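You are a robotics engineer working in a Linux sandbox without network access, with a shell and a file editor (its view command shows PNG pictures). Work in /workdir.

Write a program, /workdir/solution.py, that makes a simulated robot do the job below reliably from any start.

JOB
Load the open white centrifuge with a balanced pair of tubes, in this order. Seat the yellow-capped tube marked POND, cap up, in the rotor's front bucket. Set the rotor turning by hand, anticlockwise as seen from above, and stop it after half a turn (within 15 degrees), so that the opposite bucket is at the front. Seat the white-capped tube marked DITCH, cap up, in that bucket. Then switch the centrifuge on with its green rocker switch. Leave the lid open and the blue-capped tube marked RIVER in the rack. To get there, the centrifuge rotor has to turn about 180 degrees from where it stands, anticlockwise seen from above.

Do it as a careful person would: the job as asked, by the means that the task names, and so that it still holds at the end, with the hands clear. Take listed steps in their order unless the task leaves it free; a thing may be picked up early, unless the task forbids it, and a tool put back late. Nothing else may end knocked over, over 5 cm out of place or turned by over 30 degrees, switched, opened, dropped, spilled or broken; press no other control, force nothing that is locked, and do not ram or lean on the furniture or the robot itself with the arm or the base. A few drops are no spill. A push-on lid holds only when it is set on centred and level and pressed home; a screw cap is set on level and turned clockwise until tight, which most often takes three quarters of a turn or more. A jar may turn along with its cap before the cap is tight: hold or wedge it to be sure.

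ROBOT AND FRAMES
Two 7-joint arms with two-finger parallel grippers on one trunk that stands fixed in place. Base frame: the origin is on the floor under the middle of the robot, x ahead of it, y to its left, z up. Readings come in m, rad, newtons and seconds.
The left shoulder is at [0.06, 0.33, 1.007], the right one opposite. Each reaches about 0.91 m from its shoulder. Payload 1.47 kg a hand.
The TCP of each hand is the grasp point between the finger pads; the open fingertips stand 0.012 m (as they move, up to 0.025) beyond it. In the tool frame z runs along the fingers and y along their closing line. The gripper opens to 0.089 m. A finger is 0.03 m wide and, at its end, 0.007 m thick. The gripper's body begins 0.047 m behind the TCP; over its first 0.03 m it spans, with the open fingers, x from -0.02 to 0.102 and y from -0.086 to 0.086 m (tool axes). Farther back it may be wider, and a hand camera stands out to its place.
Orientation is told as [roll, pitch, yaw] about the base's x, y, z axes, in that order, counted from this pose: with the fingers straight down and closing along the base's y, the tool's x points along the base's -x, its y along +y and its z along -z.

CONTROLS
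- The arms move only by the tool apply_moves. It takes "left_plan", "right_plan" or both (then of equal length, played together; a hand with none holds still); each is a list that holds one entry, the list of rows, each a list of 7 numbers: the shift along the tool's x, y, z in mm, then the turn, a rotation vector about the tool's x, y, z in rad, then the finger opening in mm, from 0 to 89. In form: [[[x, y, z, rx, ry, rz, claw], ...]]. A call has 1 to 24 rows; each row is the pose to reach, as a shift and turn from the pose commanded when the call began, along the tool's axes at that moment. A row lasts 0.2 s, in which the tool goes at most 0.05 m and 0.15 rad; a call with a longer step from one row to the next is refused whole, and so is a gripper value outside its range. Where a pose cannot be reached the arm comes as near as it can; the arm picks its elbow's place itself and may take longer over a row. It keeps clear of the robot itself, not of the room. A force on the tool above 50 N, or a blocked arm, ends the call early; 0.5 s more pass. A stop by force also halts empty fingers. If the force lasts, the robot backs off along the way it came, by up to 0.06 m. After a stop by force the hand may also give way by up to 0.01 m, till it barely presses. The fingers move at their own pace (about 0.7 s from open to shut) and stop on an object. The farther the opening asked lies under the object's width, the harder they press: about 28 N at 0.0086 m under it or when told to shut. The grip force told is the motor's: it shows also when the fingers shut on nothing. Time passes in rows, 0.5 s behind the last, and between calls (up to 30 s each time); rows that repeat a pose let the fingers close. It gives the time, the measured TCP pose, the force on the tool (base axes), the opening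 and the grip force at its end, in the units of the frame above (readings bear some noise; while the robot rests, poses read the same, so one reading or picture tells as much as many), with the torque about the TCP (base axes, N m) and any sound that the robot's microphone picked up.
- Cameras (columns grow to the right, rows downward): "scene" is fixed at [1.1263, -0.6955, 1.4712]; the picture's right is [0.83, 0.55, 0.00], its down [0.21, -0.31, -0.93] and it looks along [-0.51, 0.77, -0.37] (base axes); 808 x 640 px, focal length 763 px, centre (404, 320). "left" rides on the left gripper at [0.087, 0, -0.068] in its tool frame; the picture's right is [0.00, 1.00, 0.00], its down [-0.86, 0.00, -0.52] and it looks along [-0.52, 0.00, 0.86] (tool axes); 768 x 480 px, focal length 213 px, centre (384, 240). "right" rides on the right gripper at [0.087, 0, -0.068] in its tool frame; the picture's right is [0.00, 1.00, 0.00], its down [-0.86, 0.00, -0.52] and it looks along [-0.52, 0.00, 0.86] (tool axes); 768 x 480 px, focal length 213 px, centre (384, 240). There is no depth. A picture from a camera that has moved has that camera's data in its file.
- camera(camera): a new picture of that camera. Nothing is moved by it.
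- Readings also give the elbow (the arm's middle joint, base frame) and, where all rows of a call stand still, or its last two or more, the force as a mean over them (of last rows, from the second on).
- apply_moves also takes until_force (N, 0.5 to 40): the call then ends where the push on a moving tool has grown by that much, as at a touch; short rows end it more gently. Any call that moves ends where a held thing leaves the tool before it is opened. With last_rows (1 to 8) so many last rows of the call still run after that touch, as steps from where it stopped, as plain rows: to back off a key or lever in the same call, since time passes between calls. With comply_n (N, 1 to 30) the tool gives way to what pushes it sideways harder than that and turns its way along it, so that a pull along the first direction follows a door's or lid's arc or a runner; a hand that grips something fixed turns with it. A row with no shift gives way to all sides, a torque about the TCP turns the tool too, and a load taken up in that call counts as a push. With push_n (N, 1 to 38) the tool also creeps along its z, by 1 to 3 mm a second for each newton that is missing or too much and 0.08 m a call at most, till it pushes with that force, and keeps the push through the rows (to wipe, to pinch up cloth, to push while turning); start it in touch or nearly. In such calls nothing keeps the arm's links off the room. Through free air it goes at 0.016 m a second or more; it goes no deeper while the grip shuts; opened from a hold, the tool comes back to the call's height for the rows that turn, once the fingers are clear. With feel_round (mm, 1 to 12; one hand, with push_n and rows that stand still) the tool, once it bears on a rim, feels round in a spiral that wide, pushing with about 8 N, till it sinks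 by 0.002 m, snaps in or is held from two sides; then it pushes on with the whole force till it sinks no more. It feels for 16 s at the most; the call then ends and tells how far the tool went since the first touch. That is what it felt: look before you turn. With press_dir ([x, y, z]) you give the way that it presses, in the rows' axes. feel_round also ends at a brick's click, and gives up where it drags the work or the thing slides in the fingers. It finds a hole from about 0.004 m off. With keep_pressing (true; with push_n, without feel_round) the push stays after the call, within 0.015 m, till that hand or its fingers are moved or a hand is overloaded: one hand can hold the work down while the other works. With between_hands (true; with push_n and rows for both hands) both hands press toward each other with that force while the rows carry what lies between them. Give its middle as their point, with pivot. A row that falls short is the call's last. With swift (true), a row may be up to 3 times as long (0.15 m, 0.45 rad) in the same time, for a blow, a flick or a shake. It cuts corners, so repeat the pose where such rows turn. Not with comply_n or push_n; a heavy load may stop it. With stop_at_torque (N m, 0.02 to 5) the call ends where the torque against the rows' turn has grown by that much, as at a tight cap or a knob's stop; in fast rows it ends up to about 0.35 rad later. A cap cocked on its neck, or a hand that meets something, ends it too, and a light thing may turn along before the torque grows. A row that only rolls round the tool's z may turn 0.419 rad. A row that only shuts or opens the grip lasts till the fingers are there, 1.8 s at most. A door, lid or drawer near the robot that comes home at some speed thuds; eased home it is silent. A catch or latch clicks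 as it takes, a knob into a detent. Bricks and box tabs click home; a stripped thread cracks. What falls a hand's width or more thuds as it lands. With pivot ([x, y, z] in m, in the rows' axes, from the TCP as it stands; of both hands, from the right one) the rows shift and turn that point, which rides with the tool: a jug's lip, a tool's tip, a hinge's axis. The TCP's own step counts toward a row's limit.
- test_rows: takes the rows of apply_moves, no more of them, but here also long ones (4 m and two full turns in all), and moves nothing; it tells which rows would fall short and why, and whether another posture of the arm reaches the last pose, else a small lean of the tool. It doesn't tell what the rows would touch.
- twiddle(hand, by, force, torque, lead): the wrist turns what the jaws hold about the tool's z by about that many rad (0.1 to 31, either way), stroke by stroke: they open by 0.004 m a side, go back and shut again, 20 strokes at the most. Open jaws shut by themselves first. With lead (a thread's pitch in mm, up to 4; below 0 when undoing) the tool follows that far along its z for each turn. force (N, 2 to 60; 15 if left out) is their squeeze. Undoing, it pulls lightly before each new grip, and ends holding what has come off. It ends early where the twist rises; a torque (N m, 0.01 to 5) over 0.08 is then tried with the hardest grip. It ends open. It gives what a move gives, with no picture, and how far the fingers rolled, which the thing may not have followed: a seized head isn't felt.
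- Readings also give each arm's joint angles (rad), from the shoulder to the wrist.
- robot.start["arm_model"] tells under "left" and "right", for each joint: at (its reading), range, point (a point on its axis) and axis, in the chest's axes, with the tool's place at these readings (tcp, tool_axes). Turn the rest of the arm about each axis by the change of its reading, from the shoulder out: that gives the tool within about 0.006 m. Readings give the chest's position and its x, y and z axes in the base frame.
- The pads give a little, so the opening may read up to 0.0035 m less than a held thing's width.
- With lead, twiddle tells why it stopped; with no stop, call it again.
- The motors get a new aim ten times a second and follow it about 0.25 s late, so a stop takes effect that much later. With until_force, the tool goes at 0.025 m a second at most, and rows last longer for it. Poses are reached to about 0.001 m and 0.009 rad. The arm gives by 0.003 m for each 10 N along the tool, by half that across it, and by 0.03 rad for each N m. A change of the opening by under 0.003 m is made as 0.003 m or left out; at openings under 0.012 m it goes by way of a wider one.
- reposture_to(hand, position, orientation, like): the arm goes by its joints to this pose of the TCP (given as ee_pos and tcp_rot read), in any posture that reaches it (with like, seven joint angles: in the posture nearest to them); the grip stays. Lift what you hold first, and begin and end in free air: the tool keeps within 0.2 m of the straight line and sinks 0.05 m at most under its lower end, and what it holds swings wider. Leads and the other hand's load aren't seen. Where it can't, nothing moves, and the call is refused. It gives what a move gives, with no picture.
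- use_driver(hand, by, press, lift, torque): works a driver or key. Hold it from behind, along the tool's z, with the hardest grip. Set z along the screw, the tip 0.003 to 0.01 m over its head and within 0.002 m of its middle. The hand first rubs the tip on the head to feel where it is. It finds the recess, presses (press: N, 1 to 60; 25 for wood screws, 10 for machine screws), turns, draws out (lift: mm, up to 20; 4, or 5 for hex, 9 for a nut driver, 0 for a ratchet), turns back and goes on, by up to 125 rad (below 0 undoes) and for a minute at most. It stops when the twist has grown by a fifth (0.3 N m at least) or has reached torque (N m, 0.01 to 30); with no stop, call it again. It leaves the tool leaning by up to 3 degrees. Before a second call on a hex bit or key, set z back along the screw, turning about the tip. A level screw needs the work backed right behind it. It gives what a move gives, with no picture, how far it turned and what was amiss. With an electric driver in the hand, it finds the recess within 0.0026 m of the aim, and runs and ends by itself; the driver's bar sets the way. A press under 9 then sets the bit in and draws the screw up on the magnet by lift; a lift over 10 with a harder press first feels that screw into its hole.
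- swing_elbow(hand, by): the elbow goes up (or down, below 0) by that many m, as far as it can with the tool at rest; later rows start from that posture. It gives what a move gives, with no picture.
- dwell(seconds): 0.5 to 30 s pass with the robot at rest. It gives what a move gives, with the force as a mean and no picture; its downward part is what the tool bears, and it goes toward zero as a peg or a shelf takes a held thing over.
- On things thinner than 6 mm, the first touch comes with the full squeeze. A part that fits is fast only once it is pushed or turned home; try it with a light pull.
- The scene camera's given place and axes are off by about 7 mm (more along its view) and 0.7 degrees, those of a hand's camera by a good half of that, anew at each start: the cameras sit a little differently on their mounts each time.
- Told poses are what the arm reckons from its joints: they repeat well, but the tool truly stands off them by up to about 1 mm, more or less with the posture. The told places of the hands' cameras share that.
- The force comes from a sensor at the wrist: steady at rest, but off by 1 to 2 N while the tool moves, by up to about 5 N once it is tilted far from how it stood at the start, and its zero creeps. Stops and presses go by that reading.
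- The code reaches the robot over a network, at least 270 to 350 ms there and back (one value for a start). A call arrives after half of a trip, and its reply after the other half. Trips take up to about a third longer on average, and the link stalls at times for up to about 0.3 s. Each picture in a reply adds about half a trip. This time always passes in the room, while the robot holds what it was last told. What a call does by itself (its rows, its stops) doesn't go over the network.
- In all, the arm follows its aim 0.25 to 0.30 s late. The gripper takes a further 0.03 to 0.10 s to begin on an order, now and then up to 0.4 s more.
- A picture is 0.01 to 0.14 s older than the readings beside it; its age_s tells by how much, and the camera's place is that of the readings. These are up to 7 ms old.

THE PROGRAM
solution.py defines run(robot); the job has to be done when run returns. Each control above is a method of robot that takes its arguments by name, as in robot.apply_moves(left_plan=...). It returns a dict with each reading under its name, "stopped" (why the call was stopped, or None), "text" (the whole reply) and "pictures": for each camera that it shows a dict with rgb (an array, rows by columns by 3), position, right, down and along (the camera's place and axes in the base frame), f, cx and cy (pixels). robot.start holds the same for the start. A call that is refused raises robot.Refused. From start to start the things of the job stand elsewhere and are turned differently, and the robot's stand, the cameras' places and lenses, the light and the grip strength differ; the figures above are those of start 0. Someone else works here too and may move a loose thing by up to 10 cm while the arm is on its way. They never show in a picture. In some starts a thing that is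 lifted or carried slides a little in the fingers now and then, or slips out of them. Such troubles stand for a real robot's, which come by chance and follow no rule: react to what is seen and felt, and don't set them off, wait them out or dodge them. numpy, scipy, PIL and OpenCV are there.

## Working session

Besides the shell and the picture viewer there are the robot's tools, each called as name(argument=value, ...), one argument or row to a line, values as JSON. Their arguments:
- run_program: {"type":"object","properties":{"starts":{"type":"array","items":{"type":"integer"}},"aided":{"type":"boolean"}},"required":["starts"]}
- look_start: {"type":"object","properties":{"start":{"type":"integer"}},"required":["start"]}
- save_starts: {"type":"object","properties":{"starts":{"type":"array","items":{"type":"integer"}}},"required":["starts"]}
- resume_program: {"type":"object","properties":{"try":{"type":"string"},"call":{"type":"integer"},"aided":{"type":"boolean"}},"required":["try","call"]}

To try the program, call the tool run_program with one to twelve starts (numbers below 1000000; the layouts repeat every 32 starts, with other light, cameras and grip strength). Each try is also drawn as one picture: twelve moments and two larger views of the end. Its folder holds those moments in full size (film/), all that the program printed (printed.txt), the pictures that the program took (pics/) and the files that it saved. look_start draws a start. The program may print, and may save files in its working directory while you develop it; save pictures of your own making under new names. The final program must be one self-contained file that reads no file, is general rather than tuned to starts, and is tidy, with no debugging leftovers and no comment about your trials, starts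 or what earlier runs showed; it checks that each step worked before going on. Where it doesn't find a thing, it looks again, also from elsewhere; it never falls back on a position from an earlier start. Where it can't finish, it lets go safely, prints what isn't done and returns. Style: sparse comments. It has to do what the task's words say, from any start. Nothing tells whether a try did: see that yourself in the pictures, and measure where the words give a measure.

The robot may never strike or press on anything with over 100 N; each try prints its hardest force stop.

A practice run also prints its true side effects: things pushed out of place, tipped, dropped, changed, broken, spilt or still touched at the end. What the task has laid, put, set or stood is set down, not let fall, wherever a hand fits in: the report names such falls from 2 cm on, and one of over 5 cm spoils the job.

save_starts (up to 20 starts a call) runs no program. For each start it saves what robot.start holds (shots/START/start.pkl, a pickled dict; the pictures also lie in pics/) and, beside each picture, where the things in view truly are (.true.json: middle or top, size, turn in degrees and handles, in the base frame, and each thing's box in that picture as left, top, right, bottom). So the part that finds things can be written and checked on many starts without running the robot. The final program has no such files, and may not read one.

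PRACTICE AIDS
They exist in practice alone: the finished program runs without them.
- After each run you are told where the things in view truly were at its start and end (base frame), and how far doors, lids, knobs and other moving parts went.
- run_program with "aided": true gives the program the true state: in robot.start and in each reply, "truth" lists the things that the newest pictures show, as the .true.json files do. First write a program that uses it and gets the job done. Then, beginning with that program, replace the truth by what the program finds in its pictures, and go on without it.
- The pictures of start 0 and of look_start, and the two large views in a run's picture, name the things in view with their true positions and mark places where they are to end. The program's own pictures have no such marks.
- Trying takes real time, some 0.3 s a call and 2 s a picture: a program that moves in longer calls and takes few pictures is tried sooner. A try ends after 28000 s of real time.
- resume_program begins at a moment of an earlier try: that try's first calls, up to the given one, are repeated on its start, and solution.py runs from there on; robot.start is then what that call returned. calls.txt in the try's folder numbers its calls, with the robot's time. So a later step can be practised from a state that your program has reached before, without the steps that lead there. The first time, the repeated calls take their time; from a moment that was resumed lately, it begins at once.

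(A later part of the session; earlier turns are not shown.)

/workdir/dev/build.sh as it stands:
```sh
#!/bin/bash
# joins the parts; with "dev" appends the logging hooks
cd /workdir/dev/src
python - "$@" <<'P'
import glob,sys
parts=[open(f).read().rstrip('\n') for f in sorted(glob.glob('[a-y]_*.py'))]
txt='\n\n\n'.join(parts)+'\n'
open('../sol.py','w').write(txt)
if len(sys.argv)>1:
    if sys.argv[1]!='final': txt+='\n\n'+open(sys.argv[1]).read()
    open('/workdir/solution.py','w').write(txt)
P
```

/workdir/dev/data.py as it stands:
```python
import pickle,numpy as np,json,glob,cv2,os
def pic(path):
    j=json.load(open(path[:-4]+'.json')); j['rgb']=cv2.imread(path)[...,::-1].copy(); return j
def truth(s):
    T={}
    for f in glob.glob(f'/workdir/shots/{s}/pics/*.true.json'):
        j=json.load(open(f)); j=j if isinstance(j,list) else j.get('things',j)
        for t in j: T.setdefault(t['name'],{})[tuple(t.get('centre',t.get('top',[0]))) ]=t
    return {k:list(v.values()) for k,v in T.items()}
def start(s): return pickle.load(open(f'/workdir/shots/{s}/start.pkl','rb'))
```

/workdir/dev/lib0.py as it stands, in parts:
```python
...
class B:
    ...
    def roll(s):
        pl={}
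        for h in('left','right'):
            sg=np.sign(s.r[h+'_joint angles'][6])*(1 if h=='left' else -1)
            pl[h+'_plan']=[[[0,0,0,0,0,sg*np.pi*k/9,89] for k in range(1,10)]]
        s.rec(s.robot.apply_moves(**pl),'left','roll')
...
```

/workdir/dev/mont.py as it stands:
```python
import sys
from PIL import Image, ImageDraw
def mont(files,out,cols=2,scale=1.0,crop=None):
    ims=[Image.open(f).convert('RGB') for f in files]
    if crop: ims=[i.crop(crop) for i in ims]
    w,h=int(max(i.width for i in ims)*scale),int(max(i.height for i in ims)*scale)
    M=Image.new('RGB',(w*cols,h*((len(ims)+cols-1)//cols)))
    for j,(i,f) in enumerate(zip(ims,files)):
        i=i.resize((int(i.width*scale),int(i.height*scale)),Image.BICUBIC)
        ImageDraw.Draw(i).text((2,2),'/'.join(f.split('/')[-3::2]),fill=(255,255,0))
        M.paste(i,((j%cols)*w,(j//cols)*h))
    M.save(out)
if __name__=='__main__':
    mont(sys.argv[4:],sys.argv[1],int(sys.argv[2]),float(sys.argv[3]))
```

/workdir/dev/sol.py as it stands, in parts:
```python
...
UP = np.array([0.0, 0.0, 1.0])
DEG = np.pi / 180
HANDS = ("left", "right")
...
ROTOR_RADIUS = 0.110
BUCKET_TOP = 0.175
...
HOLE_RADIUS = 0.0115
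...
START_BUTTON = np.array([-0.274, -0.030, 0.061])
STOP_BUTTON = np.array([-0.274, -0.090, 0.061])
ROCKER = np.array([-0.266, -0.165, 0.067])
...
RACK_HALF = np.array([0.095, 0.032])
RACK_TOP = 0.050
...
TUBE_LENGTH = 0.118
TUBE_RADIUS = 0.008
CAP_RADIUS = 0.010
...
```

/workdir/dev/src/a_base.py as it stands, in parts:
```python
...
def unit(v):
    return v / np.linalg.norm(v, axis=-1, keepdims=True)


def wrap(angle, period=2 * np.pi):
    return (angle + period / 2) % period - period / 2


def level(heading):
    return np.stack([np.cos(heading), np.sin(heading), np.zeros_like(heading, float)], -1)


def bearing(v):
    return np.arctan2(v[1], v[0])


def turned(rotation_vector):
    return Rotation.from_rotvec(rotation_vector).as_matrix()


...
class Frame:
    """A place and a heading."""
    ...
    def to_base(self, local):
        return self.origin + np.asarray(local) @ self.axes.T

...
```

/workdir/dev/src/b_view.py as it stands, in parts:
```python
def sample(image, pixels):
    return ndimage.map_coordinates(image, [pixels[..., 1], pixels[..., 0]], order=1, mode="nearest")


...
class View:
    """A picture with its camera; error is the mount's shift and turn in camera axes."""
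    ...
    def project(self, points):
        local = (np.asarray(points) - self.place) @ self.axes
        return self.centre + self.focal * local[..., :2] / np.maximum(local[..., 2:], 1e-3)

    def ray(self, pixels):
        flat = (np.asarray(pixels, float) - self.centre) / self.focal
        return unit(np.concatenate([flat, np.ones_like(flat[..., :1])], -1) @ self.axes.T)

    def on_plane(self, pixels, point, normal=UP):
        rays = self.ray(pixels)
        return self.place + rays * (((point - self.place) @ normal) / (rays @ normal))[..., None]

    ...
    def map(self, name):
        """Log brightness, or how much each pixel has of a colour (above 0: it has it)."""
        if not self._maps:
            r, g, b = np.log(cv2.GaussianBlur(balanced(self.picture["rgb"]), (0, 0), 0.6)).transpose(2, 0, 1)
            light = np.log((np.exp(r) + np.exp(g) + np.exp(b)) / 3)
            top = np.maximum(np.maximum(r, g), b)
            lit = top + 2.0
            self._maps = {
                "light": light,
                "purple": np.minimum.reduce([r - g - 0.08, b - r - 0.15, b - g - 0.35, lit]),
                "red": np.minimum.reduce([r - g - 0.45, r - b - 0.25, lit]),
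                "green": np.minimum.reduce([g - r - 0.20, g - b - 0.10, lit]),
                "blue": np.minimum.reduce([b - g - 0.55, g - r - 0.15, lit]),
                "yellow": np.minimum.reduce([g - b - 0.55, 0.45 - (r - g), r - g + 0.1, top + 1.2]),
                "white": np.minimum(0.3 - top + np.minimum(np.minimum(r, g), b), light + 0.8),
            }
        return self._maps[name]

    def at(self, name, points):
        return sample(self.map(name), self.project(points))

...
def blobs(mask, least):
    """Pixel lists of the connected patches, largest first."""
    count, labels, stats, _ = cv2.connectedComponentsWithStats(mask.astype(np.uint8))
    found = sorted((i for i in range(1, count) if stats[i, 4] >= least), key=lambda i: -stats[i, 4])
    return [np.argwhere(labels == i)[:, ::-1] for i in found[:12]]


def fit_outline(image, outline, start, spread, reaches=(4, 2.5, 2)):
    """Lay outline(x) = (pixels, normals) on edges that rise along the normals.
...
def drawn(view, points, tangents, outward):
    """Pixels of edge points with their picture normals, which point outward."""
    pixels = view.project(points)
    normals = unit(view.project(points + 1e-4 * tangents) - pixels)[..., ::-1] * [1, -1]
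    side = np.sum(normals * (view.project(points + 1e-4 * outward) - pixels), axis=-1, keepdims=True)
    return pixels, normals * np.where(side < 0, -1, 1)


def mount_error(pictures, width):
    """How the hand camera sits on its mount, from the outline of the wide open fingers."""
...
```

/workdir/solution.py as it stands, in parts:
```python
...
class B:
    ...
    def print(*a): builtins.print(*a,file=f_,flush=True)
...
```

```bash
cd /workdir/dev/src; python - <<'E'
s=open('b_view.py').read()
s=s.replace('''np.minimum.reduce([r - g - 0.08, b - r - 0.15, b - g - 0.35, lit])''','''np.minimum.reduce([r - g + 0.01, b - r - 0.07, b - g - 0.12, lit])''')
s=s.replace('''r - g - 0.45, r - b - 0.25''','''r - g - 0.35, r - b - 0.20''')
open('b_view.py','w').write(s)
E
cat > c_find.py <<'E'
def find_case(view):
    """The centrifuge, from the red button between green button and rocker on the purple panel."""
    purple = cv2.morphologyEx((view.map("purple") > 0).astype(np.uint8), cv2.MORPH_OPEN, np.ones((3, 3)))
    near = cv2.dilate(purple, np.ones((31, 31))) > 0
    reds, greens = ([b.mean(0) for b in blobs((view.map(c) > 0) & near, 6)] for c in ("red", "green"))
    marks = np.array([START_BUTTON, STOP_BUTTON, ROCKER])
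    panel = np.array([(x, y, 0.055 + 0.8 * (x + 0.262)) for x in (-0.275, -0.262, -0.25)
                      for y in (-0.135, -0.12, -0.06, 0.0, 0.02, 0.115)])
    best = (0.0, None)
    for red, (button, rocker) in itertools.product(reds, itertools.permutations(greens, 2)):
        seen = np.array([button, red, rocker])
        if np.linalg.norm(0.55 * button + 0.45 * rocker - red) > 0.15 * np.linalg.norm(rocker - button):
            continue
        if view.ray(seen)[:, 2].max() > -0.2:
            continue
        ends = view.on_plane(seen[[0, 2]], view.place - UP) - view.place
        ends = view.place + ends * np.linalg.norm(marks[0] - marks[2]) / np.linalg.norm(ends[0] - ends[1])
        heading = bearing(ends[0] - ends[1]) - np.pi / 2
        origin = ends[0] - turned(heading * UP) @ marks[0]
        fit = least_squares(lambda x: (view.project(Frame(x[:3], x[3]).to_base(marks)) - seen).ravel(),
                            np.r_[origin, heading])
        case, span = Frame(fit.x[:3], wrap(fit.x[3])), np.linalg.norm(rocker - button)
        share, miss = view.share("purple", case.to_base(panel)), np.abs(fit.fun).max()
        score = share * span / (1 + miss)
        if share > 0.45 and miss < 0.5 + 0.02 * span and score > best[0]:
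            best = (score, case)
    return best


def circle(centre, radius, angles, axis=UP, toward=(1.0, 0.0, 0.0)):
    """Points, tangents and outward directions of a circle; angle 0 lies toward the given direction."""
    second = unit(np.cross(axis, toward))
    outward = np.cos(angles)[:, None] * np.cross(second, axis) + np.sin(angles)[:, None] * second
    return centre + radius * outward, np.cross(axis, outward), outward


def disc_mean(image, inner, outer):
    radius = np.hypot(*np.mgrid[-outer:outer + 1, -outer:outer + 1])
    kernel = ((radius >= inner) & (radius <= outer)).astype(np.float32)
    return cv2.filter2D(image, -1, kernel / kernel.sum())


def bucket_places(angle):
    """The four bucket mouths in the centrifuge's axes; angle 0 is the front, growing anticlockwise."""
    return BUCKET_TOP * UP - ROTOR_RADIUS * level(angle + np.arange(4) * np.pi / 2)


def find_rotor(view, case, slack):
    """The centrifuge set right by the black bucket holes, and the angle of the foremost bucket."""
    half, window = 190, int(slack * 1000)
    grid = np.dstack([*np.mgrid[-half:half + 1, -half:half + 1] / 1000, np.full((2 * half + 1,) * 2, BUCKET_TOP)])
    light = view.at("light", case.to_base(grid))
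    holes = np.clip(np.minimum(disc_mean(light, 14, 17), -1.0) - disc_mean(light, 0, 8), -0.1, 0.8)
    best = (-np.inf,)
    for scale in 1 + 3 * np.arange(-slack, slack + 1e-6, 0.004 if slack > 0.01 else slack):
        for angle in np.arange(-45, 45) * DEG:
            spots = np.rint(1000 * scale * bucket_places(angle)[:, :2]).astype(int) + half
            each = np.array([holes[i - window:i + window + 1, j - window:j + window + 1] for i, j in spots])
            total = each.sum(0)
            i, j = np.unravel_index(total.argmax(), total.shape)
            if total[i, j] > best[0]:
                best = (total[i, j], scale, angle, (i - window) / 1000, (j - window) / 1000, each[:, i, j])
    _, scale, angle, x, y, each = best
    empty = each > max(0.25, 0.5 * each.max())
    if empty.sum() < (3 if slack > 0.01 else 2):
        return None
    origin = view.place + (case.to_base([x, y, BUCKET_TOP]) - view.place) / scale - BUCKET_TOP * UP
    around = np.arange(24) * np.pi / 12

    def outline(x):
        mouths = Frame(x[:3], case.heading).to_base(bucket_places(x[3]))[empty]
        return drawn(view, *map(np.vstack, zip(*(circle(m, HOLE_RADIUS, around) for m in mouths))))

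    fit, rise = fit_outline(view.map("light"), outline, np.r_[origin, angle], [0.01, 0.01, 0.01, 0.1])
    if np.mean(rise > 0.1) < 0.6:
        return None
    return Frame(fit[:3], case.heading), wrap(fit[3], np.pi / 2)


def find_rack(view, bench):
    """The blue rack as a frame whose x runs along its row of holes, with a score."""
    corners = np.array(list(itertools.product(*zip(-RACK_HALF, RACK_HALF), (0.0, RACK_TOP))))
    deck = np.array([(x, y, RACK_TOP) for x in np.linspace(-0.086, 0.086, 17) for y in (-0.023, 0.023)])
    image = -np.clip(view.map("blue"), -0.4, 0.15)
    share = np.linspace(0.1, 0.9, 9)[:, None, None]
    best = (0.0, None)
    for blob in blobs(cv2.morphologyEx((view.map("blue") > 0).astype(np.uint8), cv2.MORPH_CLOSE, np.ones((7, 7))), 200):
        if view.ray(blob)[:, 2].max() > -0.2:
            continue
        flat = view.on_plane(blob, (bench + 0.7 * RACK_TOP) * UP)[:, :2].astype(np.float32)
        middle, sides, turn = cv2.minAreaRect(flat)
        if not (0.15 < max(sides) < 0.3 and 0.04 < min(sides) < 0.16):
            continue
        x = np.r_[middle, (turn + 90 * (sides[1] > sides[0])) * DEG]
        for reaches in ((16, 8), (4, 2)):
            seen = view.project(Frame([*x[:2], bench], x[2]).to_base(corners)).astype(np.float32)
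            hull = cv2.convexHull(seen, returnPoints=False).ravel()

            def outline(x):
                ends = view.project(Frame([*x[:2], bench], x[2]).to_base(corners[hull]))
                edges = np.roll(ends, -1, axis=0) - ends
                normals = unit(edges)[:, ::-1] * [1, -1]
                normals *= np.sign(np.sum(normals * (ends - ends.mean(0)), axis=1, keepdims=True))
                return (ends + share * edges).reshape(-1, 2), np.tile(normals, (len(share), 1))

            x, rise = fit_outline(image, outline, x, [0.03, 0.03, 0.3], reaches)
        rack = Frame([*x[:2], bench], x[2])
        pixels, normals = outline(x)
        bounded = np.mean((sample(view.map("blue"), pixels + 3 * normals) < 0)
                          & (sample(view.map("blue"), pixels - 3 * normals) > 0))
        score = bounded * view.share("blue", rack.to_base(deck))
        if score > max(best[0], 0.35):
            best = (score, rack)
    return best


def find_cap(view, colour, guess, slack, axis=UP, free=0.0003):
    """The middle of a cap's top within slack of guess; its height may be off by about free."""
    steps = np.arange(-slack, slack + 1e-6, 0.001)
    away = view.place - guess
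    angles = np.linspace(55, 305, 30) * DEG
    rim, tangents, outward = circle(np.zeros(3), CAP_RADIUS, angles, axis, away)
    image = -np.clip(view.map("yellow"), -0.6, 0.2) if colour == "yellow" else -np.maximum(view.map("light"), -1.5)
    spots = guess + np.array([(x, y, 0) for x in steps for y in steps])[:, None]
    inner, outer = (sample(image, view.project(spots + k * rim)) for k in (0.8, 1.2))
    face = np.vstack([0.3 * rim[::5], 0.7 * rim[::3]])
    score = np.clip(outer - inner, -0.2, 0.4).mean(1) * view.share(colour, spots + face)
    top, rise = fit_outline(image, lambda x: drawn(view, x + rim, tangents, outward),
                            spots[score.argmax(), 0], [0.005, 0.005, free], (3, 2))
    if np.mean(rise > 0.08) < 0.55 or view.share(colour, top + face) < 0.7:
        return None
    return top


def find_foot(view, top, slack=0.018):
    """The middle of a hanging tube's foot, which shows light against the dark bucket."""
    image = -np.clip(view.map("light"), -2.2, -0.9)
    arc = np.linspace(-80, 80, 14) * DEG
    depths = np.linspace(0.0, 0.05, 7)[:, None]

    def outline(x):
        axis = unit(TUBE_LENGTH * UP - [*x, 0])
        foot = top - TUBE_LENGTH * axis
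        sight = view.place - foot
        sight = sight - axis * (sight @ axis)
        graze = np.arccos(min(TUBE_RADIUS / np.linalg.norm(sight), 0.9))
        parts = [circle(foot, TUBE_RADIUS, arc * graze / (np.pi / 2), axis, sight)]
        for point, _, out in zip(*circle(foot, TUBE_RADIUS, np.array([-graze, graze]), axis, sight)):
            parts.append((point + depths * axis, np.tile(axis, (len(depths), 1)), np.tile(out, (len(depths), 1))))
        return drawn(view, *map(np.vstack, zip(*parts)))

    def contrast(x):
        pixels, normals = outline(x)
        rise = sample(image, pixels + 1.5 * normals) - sample(image, pixels - 1.5 * normals)
        return np.clip(rise, -0.2, 0.6).mean()

    steps = np.arange(-slack, slack + 1e-6, 0.0015)
    x, rise = fit_outline(image, outline, max(itertools.product(steps, steps), key=contrast), [0.01, 0.01], (2.5, 2))
    if np.mean(rise > 0.12) < 0.6:
        return None
    return top - TUBE_LENGTH * unit(TUBE_LENGTH * UP - [*x, 0])
E
../build.sh; cd ..; cat > t_find.py <<'E'
from data import *; from sol import *
import time
np.set_printoptions(precision=1,suppress=True,linewidth=150)
for s in range(22):
    st=start(s);T=truth(s); c=T['centrifuge rotor'][0]['centre']; hd={5:-45,7:45}.get(s,0)*DEG
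    o=[]
    for h in HANDS:
        p=st['pictures'][h]; e=mount_error([p],st[h+'_grip_width'])
        v=View(p,np.zeros(6) if e is None else e); t=time.time()
        sc,F=find_case(v); rs,K=find_rack(v,.91); t=time.time()-t
        o+=['%s %.2fs'%(h[0],t), F and '%.0f %s %.1f'%(sc,1000*(F.origin-[c[0],c[1],.91]),(F.heading-hd)/DEG), K and 'rack %.2f %s %.1f'%(rs,1000*(K.origin-(T['tube rack'][0]['centre'] if 'tube rack' in T else 0))[:2],wrap(K.heading-hd-np.pi/2,np.pi)/DEG)]
    print(s,*o)
E
python t_find.py
```

```text
0 l 0.07s 50 [ 5.3 -1.5 -4.6] 0.1 rack 0.43 [-0.7 -2.1] -0.9 r 0.06s None rack 0.81 [-6.5 -4. ] 0.0
1 l 0.08s 57 [ 2.8 -1.1 -3.1] -0.1 None r 0.06s None rack 0.75 [ 646.8 -131. ] 0.6
2 l 0.04s 56 [ 4.5 -1.7 -3.9] -0.3 rack 0.63 [-2.3  1.1] 0.2 r 0.05s 38 [ 3.9  5.4 -6. ] 0.5 rack 0.81 [-2.4  2.9] -0.1
3 l 0.04s 57 [ 4.6  1.1 -4.6] -0.2 rack 0.60 [-1.   4.9] 0.1 r 0.04s 47 [ 3.9 -0.2 -5. ] -0.2 rack 0.81 [-4.2  0.4] -0.4
4 l 0.04s 47 [ 3.4  3.4 -3.6] -0.0 None r 0.04s 33 [-0.4  2.9 -5.2] 0.3 None
5 l 0.04s 22 [ 3.4 -1.1 -6.6] 1.2 rack 0.76 [-2.4 -1.2] 0.1 r 0.04s 41 [-1.1 -1.1 -4.6] 0.1 rack 0.78 [-4.8  0.7] 1.1
6 l 0.04s 53 [ 6.3  0.8 -3.1] 0.3 rack 0.40 [ 4.1 -1.8] -1.7 r 0.05s 48 [ 4.3  0.3 -2.1] -0.2 rack 0.74 [-1.9  1.5] -0.9
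7 l 0.04s 54 [ 0.4  3.8 -4.6] 0.2 rack 0.66 [-2.5  1.7] 0.1 r 0.05s 55 [ 2.6  4.9 -5.9] 0.4 rack 0.81 [-0.8 -2.5] -1.0
8 l 0.05s 55 [ 3.9  1.  -3.7] 0.0 None r 0.05s 38 [ 4.7  1.6 -4.8] 0.5 rack 0.74 [ 777.2 -132.4] 0.2
9 l 0.05s 54 [ 3.1 -3.9 -2. ] -0.2 None r 0.07s None rack 0.79 [ 744.4 -131.4] 1.1
10 l 0.04s 49 [ 0.1  2.  -4.6] 0.4 rack 0.71 [-1.2  0.2] -0.0 r 0.07s 18 [-17.5 -57.8  22.6] -7.3 rack 0.78 [ 0.5 -0.5] 0.1
11 l 0.03s 40 [ 3.2 -0.4 -5.7] -0.0 None r 0.05s 54 [ 2.8  1.6 -5.5] 0.3 rack 0.81 [-5.  -1.4] 0.4
12 l 0.05s 61 [ 5.9  0.2 -5.7] -0.1 rack 0.59 [-1.8  2.3] 0.8 r 0.07s None rack 0.81 [-3.1  2.3] -0.2
13 l 0.04s 64 [-0.1  1.7 -4.2] 0.4 rack 0.36 [-5.2 -0.4] 1.2 r 0.05s 55 [-3.6  1.2  9.9] -0.4 rack 0.64 [-1.1  5.1] -1.4
14 l 0.04s 56 [ 3.1 -1.2 -3.1] -0.4 rack 0.75 [630.  -78.8] -0.2 r 0.05s 24 [-11.2 -28.9  16.7] -3.0 rack 0.75 [632.8 -78.8] 0.4
15 l 0.04s 48 [ 4.8  4.9 -4.6] 0.5 None r 0.07s None rack 0.76 [ 770.5 -181.2] -0.5
16 l 0.03s 48 [ 3.2  8.1 -4.1] 0.4 None r 0.05s None None
17 l 0.03s 47 [ 2.1  1.2 -5.3] -0.1 None r 0.07s None rack 0.81 [ 763.2 -127.8] 0.4
18 l 0.06s 50 [ 3.3 -1.  -3. ] -0.2 rack 0.50 [-1.8 -4.2] 2.7 r 0.05s 32 [-1.  -4.5 -0.6] -0.7 rack 0.78 [-4.8 -0.1] -0.1
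19 l 0.03s 46 [ 4.2  1.2 -2.8] 0.6 None r 0.08s 40 [-0.2 -3.1  0.7] -1.0 rack 0.81 [0.3 4.2] 2.2
20 l 0.03s 50 [ 5.   0.6 -2.2] 0.1 None r 0.06s 50 [ 6.6  0.9 -9. ] 0.1 rack 0.77 [ 671.4 -132.2] -0.6
21 l 0.03s 54 [ 0.4 -0.  -4.9] 0.4 None r 0.04s None rack 0.76 [ 741.  -130.3] 0.8
```

```bash
cd /workdir/dev; cat > t_rot.py <<'E'
from data import *; from sol import *
import time
np.set_printoptions(precision=1,suppress=True,linewidth=150)
d='../runs/005_start0/pics/'
e=mount_error([pic(d+n+'_left.png') for n in('000','005','008','010','018')],.0887); print(e*1000)
C=np.array([.89,.22,.91])
for n in('005','008','010','013','015','018'):
    v=View(pic(d+n+'_left.png'),e); t=time.time()
    r=find_rotor(v,Frame(C+[.012,-.01,.008],0.02),.024); sc,F=find_case(v)
    print(n,'%.2f'%(time.time()-t),r and (1000*(r[0].origin-C),round((r[1]+.02)/DEG,2)),F and (sc,1000*(F.origin-C)))
L=pickle.load(open('../runs/009_start0/log.pkl','rb'))
ims=[]
for t,r,c in L:
    v=View(c['pictures']['left'],e); col='yellow' if len(ims)<8 else 'white'
    R=Rotation.from_euler('xyz',r['left_tcp_rot']).as_matrix()@np.diag([-1.,1,-1])
    tb=min((x for x in c['truth'] if x['name']=='centrifuge tube'),key=lambda x:np.linalg.norm(np.array(x['centre'])+.046*UP-r['left_ee_pos'])+(0 if (abs(x['centre'][1]+.096)>.002) else 1)+(1 if col=='white' and x['centre'][2]>1.07 and t in('rim','floor','bucket') and abs(x['centre'][2]-1.079)<.001 else 0))
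    T=np.array(tb['centre'])+.059*UP; t0=time.time()
    top=find_cap(v,col,T+[.004,-.003,0],.012,free=.004); t1=time.time()
    foot=find_foot(v,top) if top is not None else None; t2=time.time()
    print(t,col,tb['tilt'],top is not None and 1000*(top-T),foot is not None and 1000*(foot-T+.118*UP),'%.2f %.2f'%(t1-t0,t2-t1))
    im=cv2.resize(v.picture['rgb'][240:400,330:450],None,fx=2,fy=2,interpolation=cv2.INTER_CUBIC)
    for P,rr in((top,.01),(foot,.008)):
        if P is not None:
            for q in v.project(circle(P,rr,np.arange(20)*.314)[0]): cv2.circle(im,tuple(np.int32((q-[330,240]+.5)*2)),0,(255,0,0),-1)
    ims.append(im)
while len(ims)%6: ims.append(ims[0]*0)
cv2.imwrite('/tmp/m1.png',np.vstack([np.hstack(ims[i:i+6]) for i in range(0,len(ims),6)])[...,::-1])
E
python t_rot.py
```

```text
[-3.  -2.  -0.2  0.4  0.9 -0.1]
005 0.13 (array([ 0.4,  3.2, -6.7]), np.float64(0.13)) (np.float64(52.434127791087214), array([-0.3,  5.1, -8. ]))
008 0.11 (array([-0.6,  2. , -4.1]), np.float64(0.17)) (np.float64(58.0847310094713), array([-0.8, -1.5, -8.9]))
010 0.12 (array([-0.7,  1.5, -2. ]), np.float64(0.33)) None
013 0.11 (array([-0.7,  1.4, -2.3]), np.float64(0.17)) None
015 0.11 (array([ 0.1,  0.8, -3.8]), np.float64(0.31)) None
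018 0.11 (array([-1.4,  1.8, -1.9]), np.float64(0.04)) (np.float64(60.10485053401737), array([ 1.5,  1.9, -3.6]))
above yellow 0 [ 0.6  0.2 -4.4] [-1.5  0.9 -4.4] 0.03 0.16
at yellow 0 [ 0.2 -0.2 -0.4] False 0.03 0.16
grip yellow 0 [ 0.8 -0.4 -1.5] False 0.03 0.16
lift yellow 0 [ 0.6 -0.1 -1.4] False 0.03 0.16
rim yellow 2 [-1.1  0.3 -1.9] False 0.03 0.15
floor yellow 1 [-0.9  0.6 -1.8] False 0.03 0.16
bucket yellow 2 [-0.8  0.5 -1. ] [ 1.1  0.9 -1. ] 0.02 0.15
in yellow 1 [-0.5  0.2 -1.4] [10.7  1.9 -0.8] 0.02 0.15
above white 0 [-1.4  0.3  3.3] False 0.02 0.16
at white 0 [-0.6 -0.3  0.5] False 0.03 0.15
grip white 0 [ 2.6 -2.4 -7.1] False 0.03 0.15
lift white 0 [ 2.  -1.7 -7.1] False 0.03 0.15
rim white 0 [ 2.6 -0.7 -8.1] False 0.03 0.15
floor white 0 [ 2.6 -1.1 -7.8] False 0.03 0.15
bucket white 0 [ 2.5 -0.3 -7.4] [-0.3  1.  -7.3] 0.03 0.15
in white 0 [ 2.4 -1.  -7.3] [ 8.1 -4.6 -7.1] 0.03 0.15
```

View /tmp/m1.png

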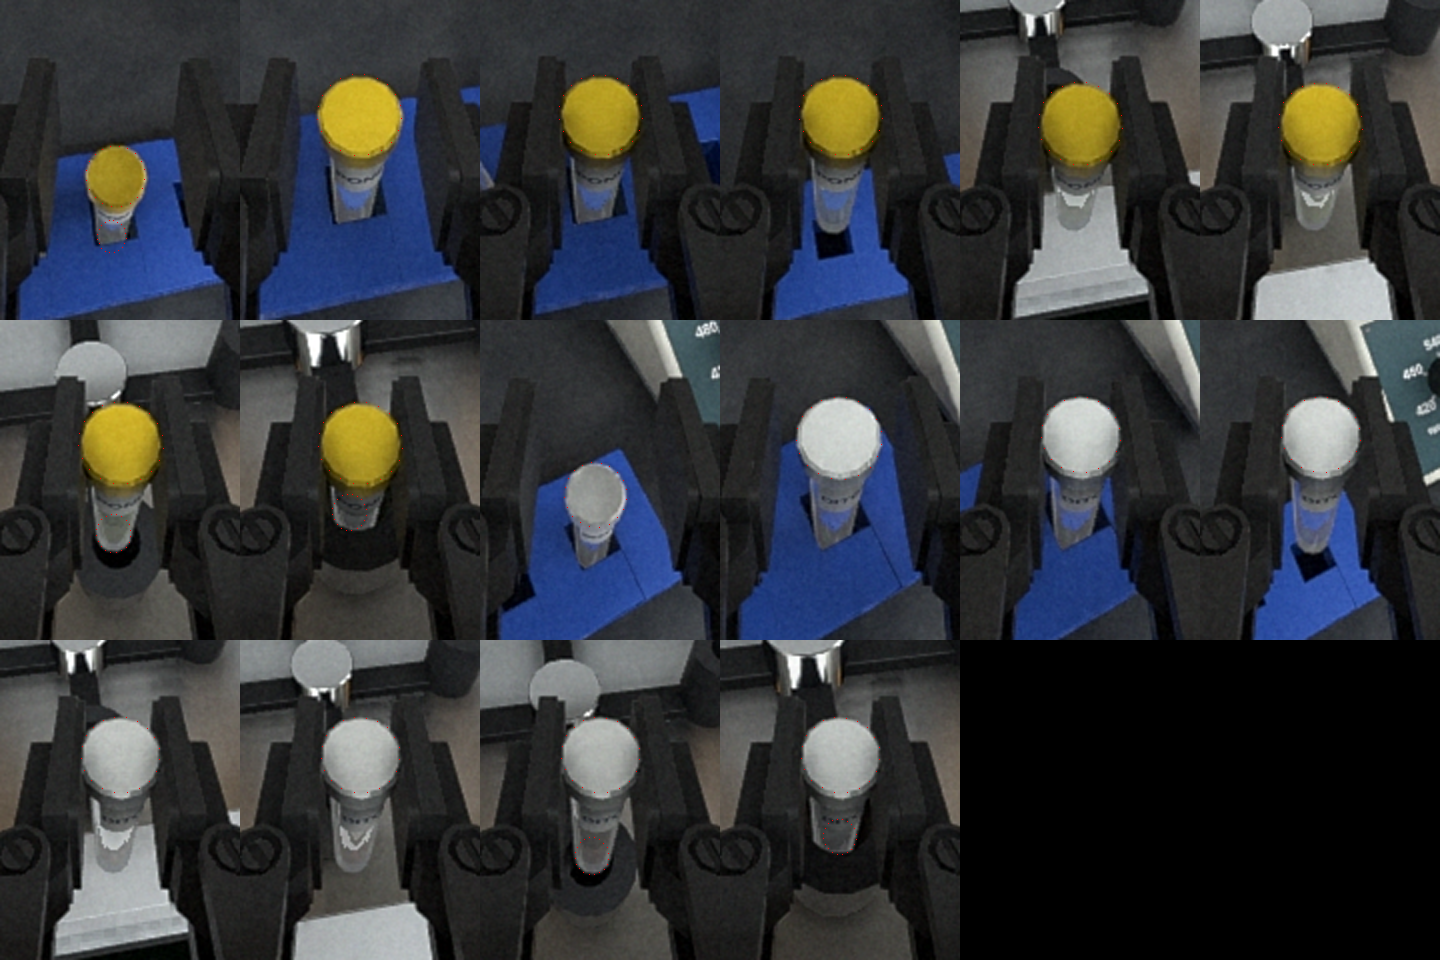

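```bash
cd /workdir
python dev/mont.py /tmp/m1.png 2 0.9 runs/006_start0/pics/068_left.png runs/006_start0/pics/071_left.png runs/006_start0/pics/073_left.png runs/006_start0/pics/075_left.png; tail -25 runs/006_start0/printed.txt | cut -c1-250; grep -n "switch\|S=" runs/006_start0/solution.py | tail; python - <<'E'
import pickle
st=pickle.load(open('/workdir/shots/0/start.pkl','rb'))
print([k for k in st]); print({k:v for k,v in st.items() if 'chest' in k}); print(st['arm_model']['left'])
E
```

```text
go 62.5 left None [0.8062, 0.298, 1.1403] F [-1.4, 0.1, -0.3] w 0.0619 0.0 {}
   T [('e tube', [0.814, 0.142, 1.079], 0), (' rotor', [0.89, 0.22, 1.041], 44.8), ('e tube', [0.64, -0.222, 0.973], 0), ('switch', [0.626, 0.055, 0.975], -7.0), ('e rack', [0.64, -0.159, 0.935], 0), ('e tube', [0.638, -0.097, 0.973], 0)]
go 66.2 left None [0.8066, 0.2981, 1.0877] F [-1.2, 0.4, -0.3] w 0.0619 0.0 {}
   T [('e tube', [0.814, 0.142, 1.079], 0), (' rotor', [0.89, 0.22, 1.041], 44.8), ('e tube', [0.64, -0.222, 0.973], 0), ('switch', [0.626, 0.055, 0.975], -7.0), ('e rack', [0.64, -0.159, 0.935], 0)]
grip 68.3 left None [0.8066, 0.2979, 1.0877] F [-1.2, 0.6, -0.1] w 0.0481 0.4 {}
go 71.9 left None [0.7793, 0.2193, 1.1496] F [-1.2, 0.1, -0.6] w 0.0481 0.0 {}
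   T [('e tube', [0.891, 0.111, 1.079], 0), (' rotor', [0.89, 0.22, 1.041], 89.8), ('e tube', [0.64, -0.222, 0.973], 0), ('switch', [0.626, 0.055, 0.975], -7.0), ('e tube', [0.638, -0.097, 0.973], 0), ('e rack', [0.64, -0.159, 0.935], 0)]
   T [('e tube', [0.891, 0.111, 1.079], 0), (' rotor', [0.89, 0.22, 1.041], 89.8), ('e tube', [0.64, -0.222, 0.973], 0), ('switch', [0.626, 0.055, 0.975], -7.0), ('e tube', [0.638, -0.097, 0.973], 0), ('e rack', [0.64, -0.159, 0.935], 0)]
   T [('e tube', [0.891, 0.111, 1.079], 0), (' rotor', [0.89, 0.22, 1.041], 89.8), ('e tube', [0.64, -0.222, 0.973], 0), ('switch', [0.626, 0.055, 0.975], -7.0), ('e tube', [0.638, -0.097, 0.973], 0), ('e rack', [0.64, -0.159, 0.935], 0)]
   T [('e tube', [0.891, 0.111, 1.079], 0), (' rotor', [0.89, 0.22, 1.041], 89.8), ('e tube', [0.64, -0.222, 0.973], 0), ('switch', [0.626, 0.055, 0.975], -7.0), ('e tube', [0.638, -0.097, 0.973], 0), ('e rack', [0.64, -0.159, 0.935], 0)]
   T [('e tube', [0.891, 0.111, 1.079], 0), (' rotor', [0.89, 0.22, 1.041], 89.8), ('e tube', [0.64, -0.222, 0.973], 0), ('switch', [0.626, 0.055, 0.975], -7.0), ('e tube', [0.638, -0.097, 0.973], 0), ('e rack', [0.64, -0.159, 0.935], 0)]
go 82.6 left None [0.5851, 0.0561, 1.0211] F [-2.4, 0.6, -0.2] w 0.0 19.6 {}
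   T [('e tube', [0.891, 0.111, 1.079], 0), (' rotor', [0.89, 0.22, 1.041], 89.8), ('e tube', [0.64, -0.222, 0.973], 0), ('switch', [0.626, 0.055, 0.975], -7.0), ('e tube', [0.638, -0.097, 0.973], 0), ('e rack', [0.64, -0.159, 0.935], 0)]
go 86.6 left stopped in row 13 (left hand): the force on the tool changed by as much as was asked; the commanded pose now lies on the row's line, as far along as the tool got [0.6047, 0.0553, 0.9977] F [-2.6, 0.3, 0.3] w 0.0 20.1 {'stopped in row 13 
   T [('e tube', [0.891, 0.111, 1.079], 0), (' rotor', [0.89, 0.22, 1.041], 89.8), ('e tube', [0.64, -0.222, 0.973], 0), ('switch', [0.626, 0.055, 0.975], -7.0), ('e tube', [0.638, -0.097, 0.973], 0), ('e rack', [0.64, -0.159, 0.935], 0)]
go 88.9 left None [0.6049, 0.0555, 0.9975] F [-3.6, 0.1, 3.1] w 0.0 20.4 {}
   T [('e tube', [0.891, 0.111, 1.079], 0), (' rotor', [0.89, 0.22, 1.041], 89.8), ('e tube', [0.64, -0.222, 0.973], 0), ('switch', [0.626, 0.055, 0.975], -6.5), ('e tube', [0.638, -0.097, 0.973], 0), ('e rack', [0.64, -0.159, 0.935], 0)]
go 91.1 left None [0.6048, 0.0553, 0.9974] F [-5.1, 0.4, 4.7] w 0.0 20.0 {}
   T [('e tube', [0.891, 0.111, 1.079], 0), (' rotor', [0.89, 0.22, 1.041], 89.8), ('e tube', [0.64, -0.222, 0.973], 0), ('switch', [0.626, 0.055, 0.975], -6.3), ('e tube', [0.638, -0.097, 0.973], 0), ('e rack', [0.64, -0.159, 0.935], 0)]
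go 93.3 left None [0.6049, 0.0556, 0.9972] F [-7.2, 0.8, 6.7] w 0.0 19.9 {}
   T [('e tube', [0.891, 0.111, 1.079], 0), (' rotor', [0.89, 0.22, 1.041], 89.8), ('e tube', [0.64, -0.222, 0.973], 0), ('switch', [0.626, 0.055, 0.975], -5.4), ('e tube', [0.638, -0.097, 0.973], 0), ('e rack', [0.64, -0.159, 0.935], 0)]
go 95.5 left None [0.6055, 0.0553, 0.9949] F [-6.2, 0.9, 3.1] w 0.0 20.5 {'heard': 'click'}
   T [('e tube', [0.891, 0.111, 1.079], 0), (' rotor', [0.89, 0.22, 1.041], 89.8), ('e tube', [0.64, -0.222, 0.973], 0), ('switch', [0.626, 0.055, 0.975], 7.0), ('e tube', [0.638, -0.097, 0.973], 0), ('e rack', [0.64, -0.159, 0.935], 0)]
go 97.7 left None [0.5674, 0.0573, 1.0424] F [-2.0, 0.2, -0.1] w 0.0887 0.1 {}
   T [('e tube', [0.891, 0.111, 1.079], 0), (' rotor', [0.89, 0.22, 1.041], 89.8), ('e tube', [0.64, -0.222, 0.973], 0), ('switch', [0.626, 0.055, 0.975], 7.0), ('e tube', [0.638, -0.097, 0.973], 0), ('e rack', [0.64, -0.159, 0.935], 0)]
42:    def look(s,c,names=('centrifuge tube','centrifuge rotor','tube rack','centrifuge power switch')):
76:    R5=tool(D(-5),D(55)); S=np.array([.615,.055,.971]); n=np.array([.62,0,-.78])
['stopped', 'text', 't', 'left_ee_pos', 'left_tcp_rot', 'left_wrist_force', 'left_ft_torque', 'left_grip_width', 'left_finger_force', 'left_joint angles', 'left_elbow', 'right_ee_pos', 'right_tcp_rot', 'right_wrist_force', 'right_ft_torque', 'right_grip_width', 'right_finger_force', 'right_joint angles', 'right_elbow', 'chest position', 'chest axes', 'pictures', 'arm_model']
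{'chest position': [0.0, 0.0, 1.0071], 'chest axes': [[1.0, 0.0, 0.0], [0.0, 1.0, 0.0], [0.0, 0.0, 1.0]]}
{'at': [0.62727, -0.30264, 0.03962, 1.33361, 0.01361, 2.11063, -2.46877], 'range': [[-3.05433, 3.05433], [-2.02458, 2.05949], [-3.05433, 3.05433], [-0.05236, 3.15905], [-3.05433, 3.05433], [-1.65806, 3.10669], [-3.05433, 3.05433]], 'point': [[0.06, 0.33, 0.0], [0.06, 0.33, 0.0], [-0.0107, 0.3813, 0.2797], [0.0286, 0.3502, 0.2953], [0.2267, 0.1912, 0.5378], [0.2267, 0.1912, 0.5378], [0.2862, 0.1439, 0.4408]], 'axis': [[0.0, 0.0, -1.0], [0.5869, 0.8096, 0.0], [0.2414, -0.175, -0.9545], [0.6171, 0.7868, 0.0118], [-0.6713, 0.5342, -0.5138], [0.6226, 0.7825, 0.0001], [0.0001, -0.0002, 1.0]], 'slides': [False, False, False, False, False, False, False], 'tcp': [0.2862, 0.1439, 0.291], 'tool_axes': [[-1.0, -0.0008, 0.0001], [-0.0008, 1.0, 0.0002], [-0.0001, 0.0002, -1.0]]}
```

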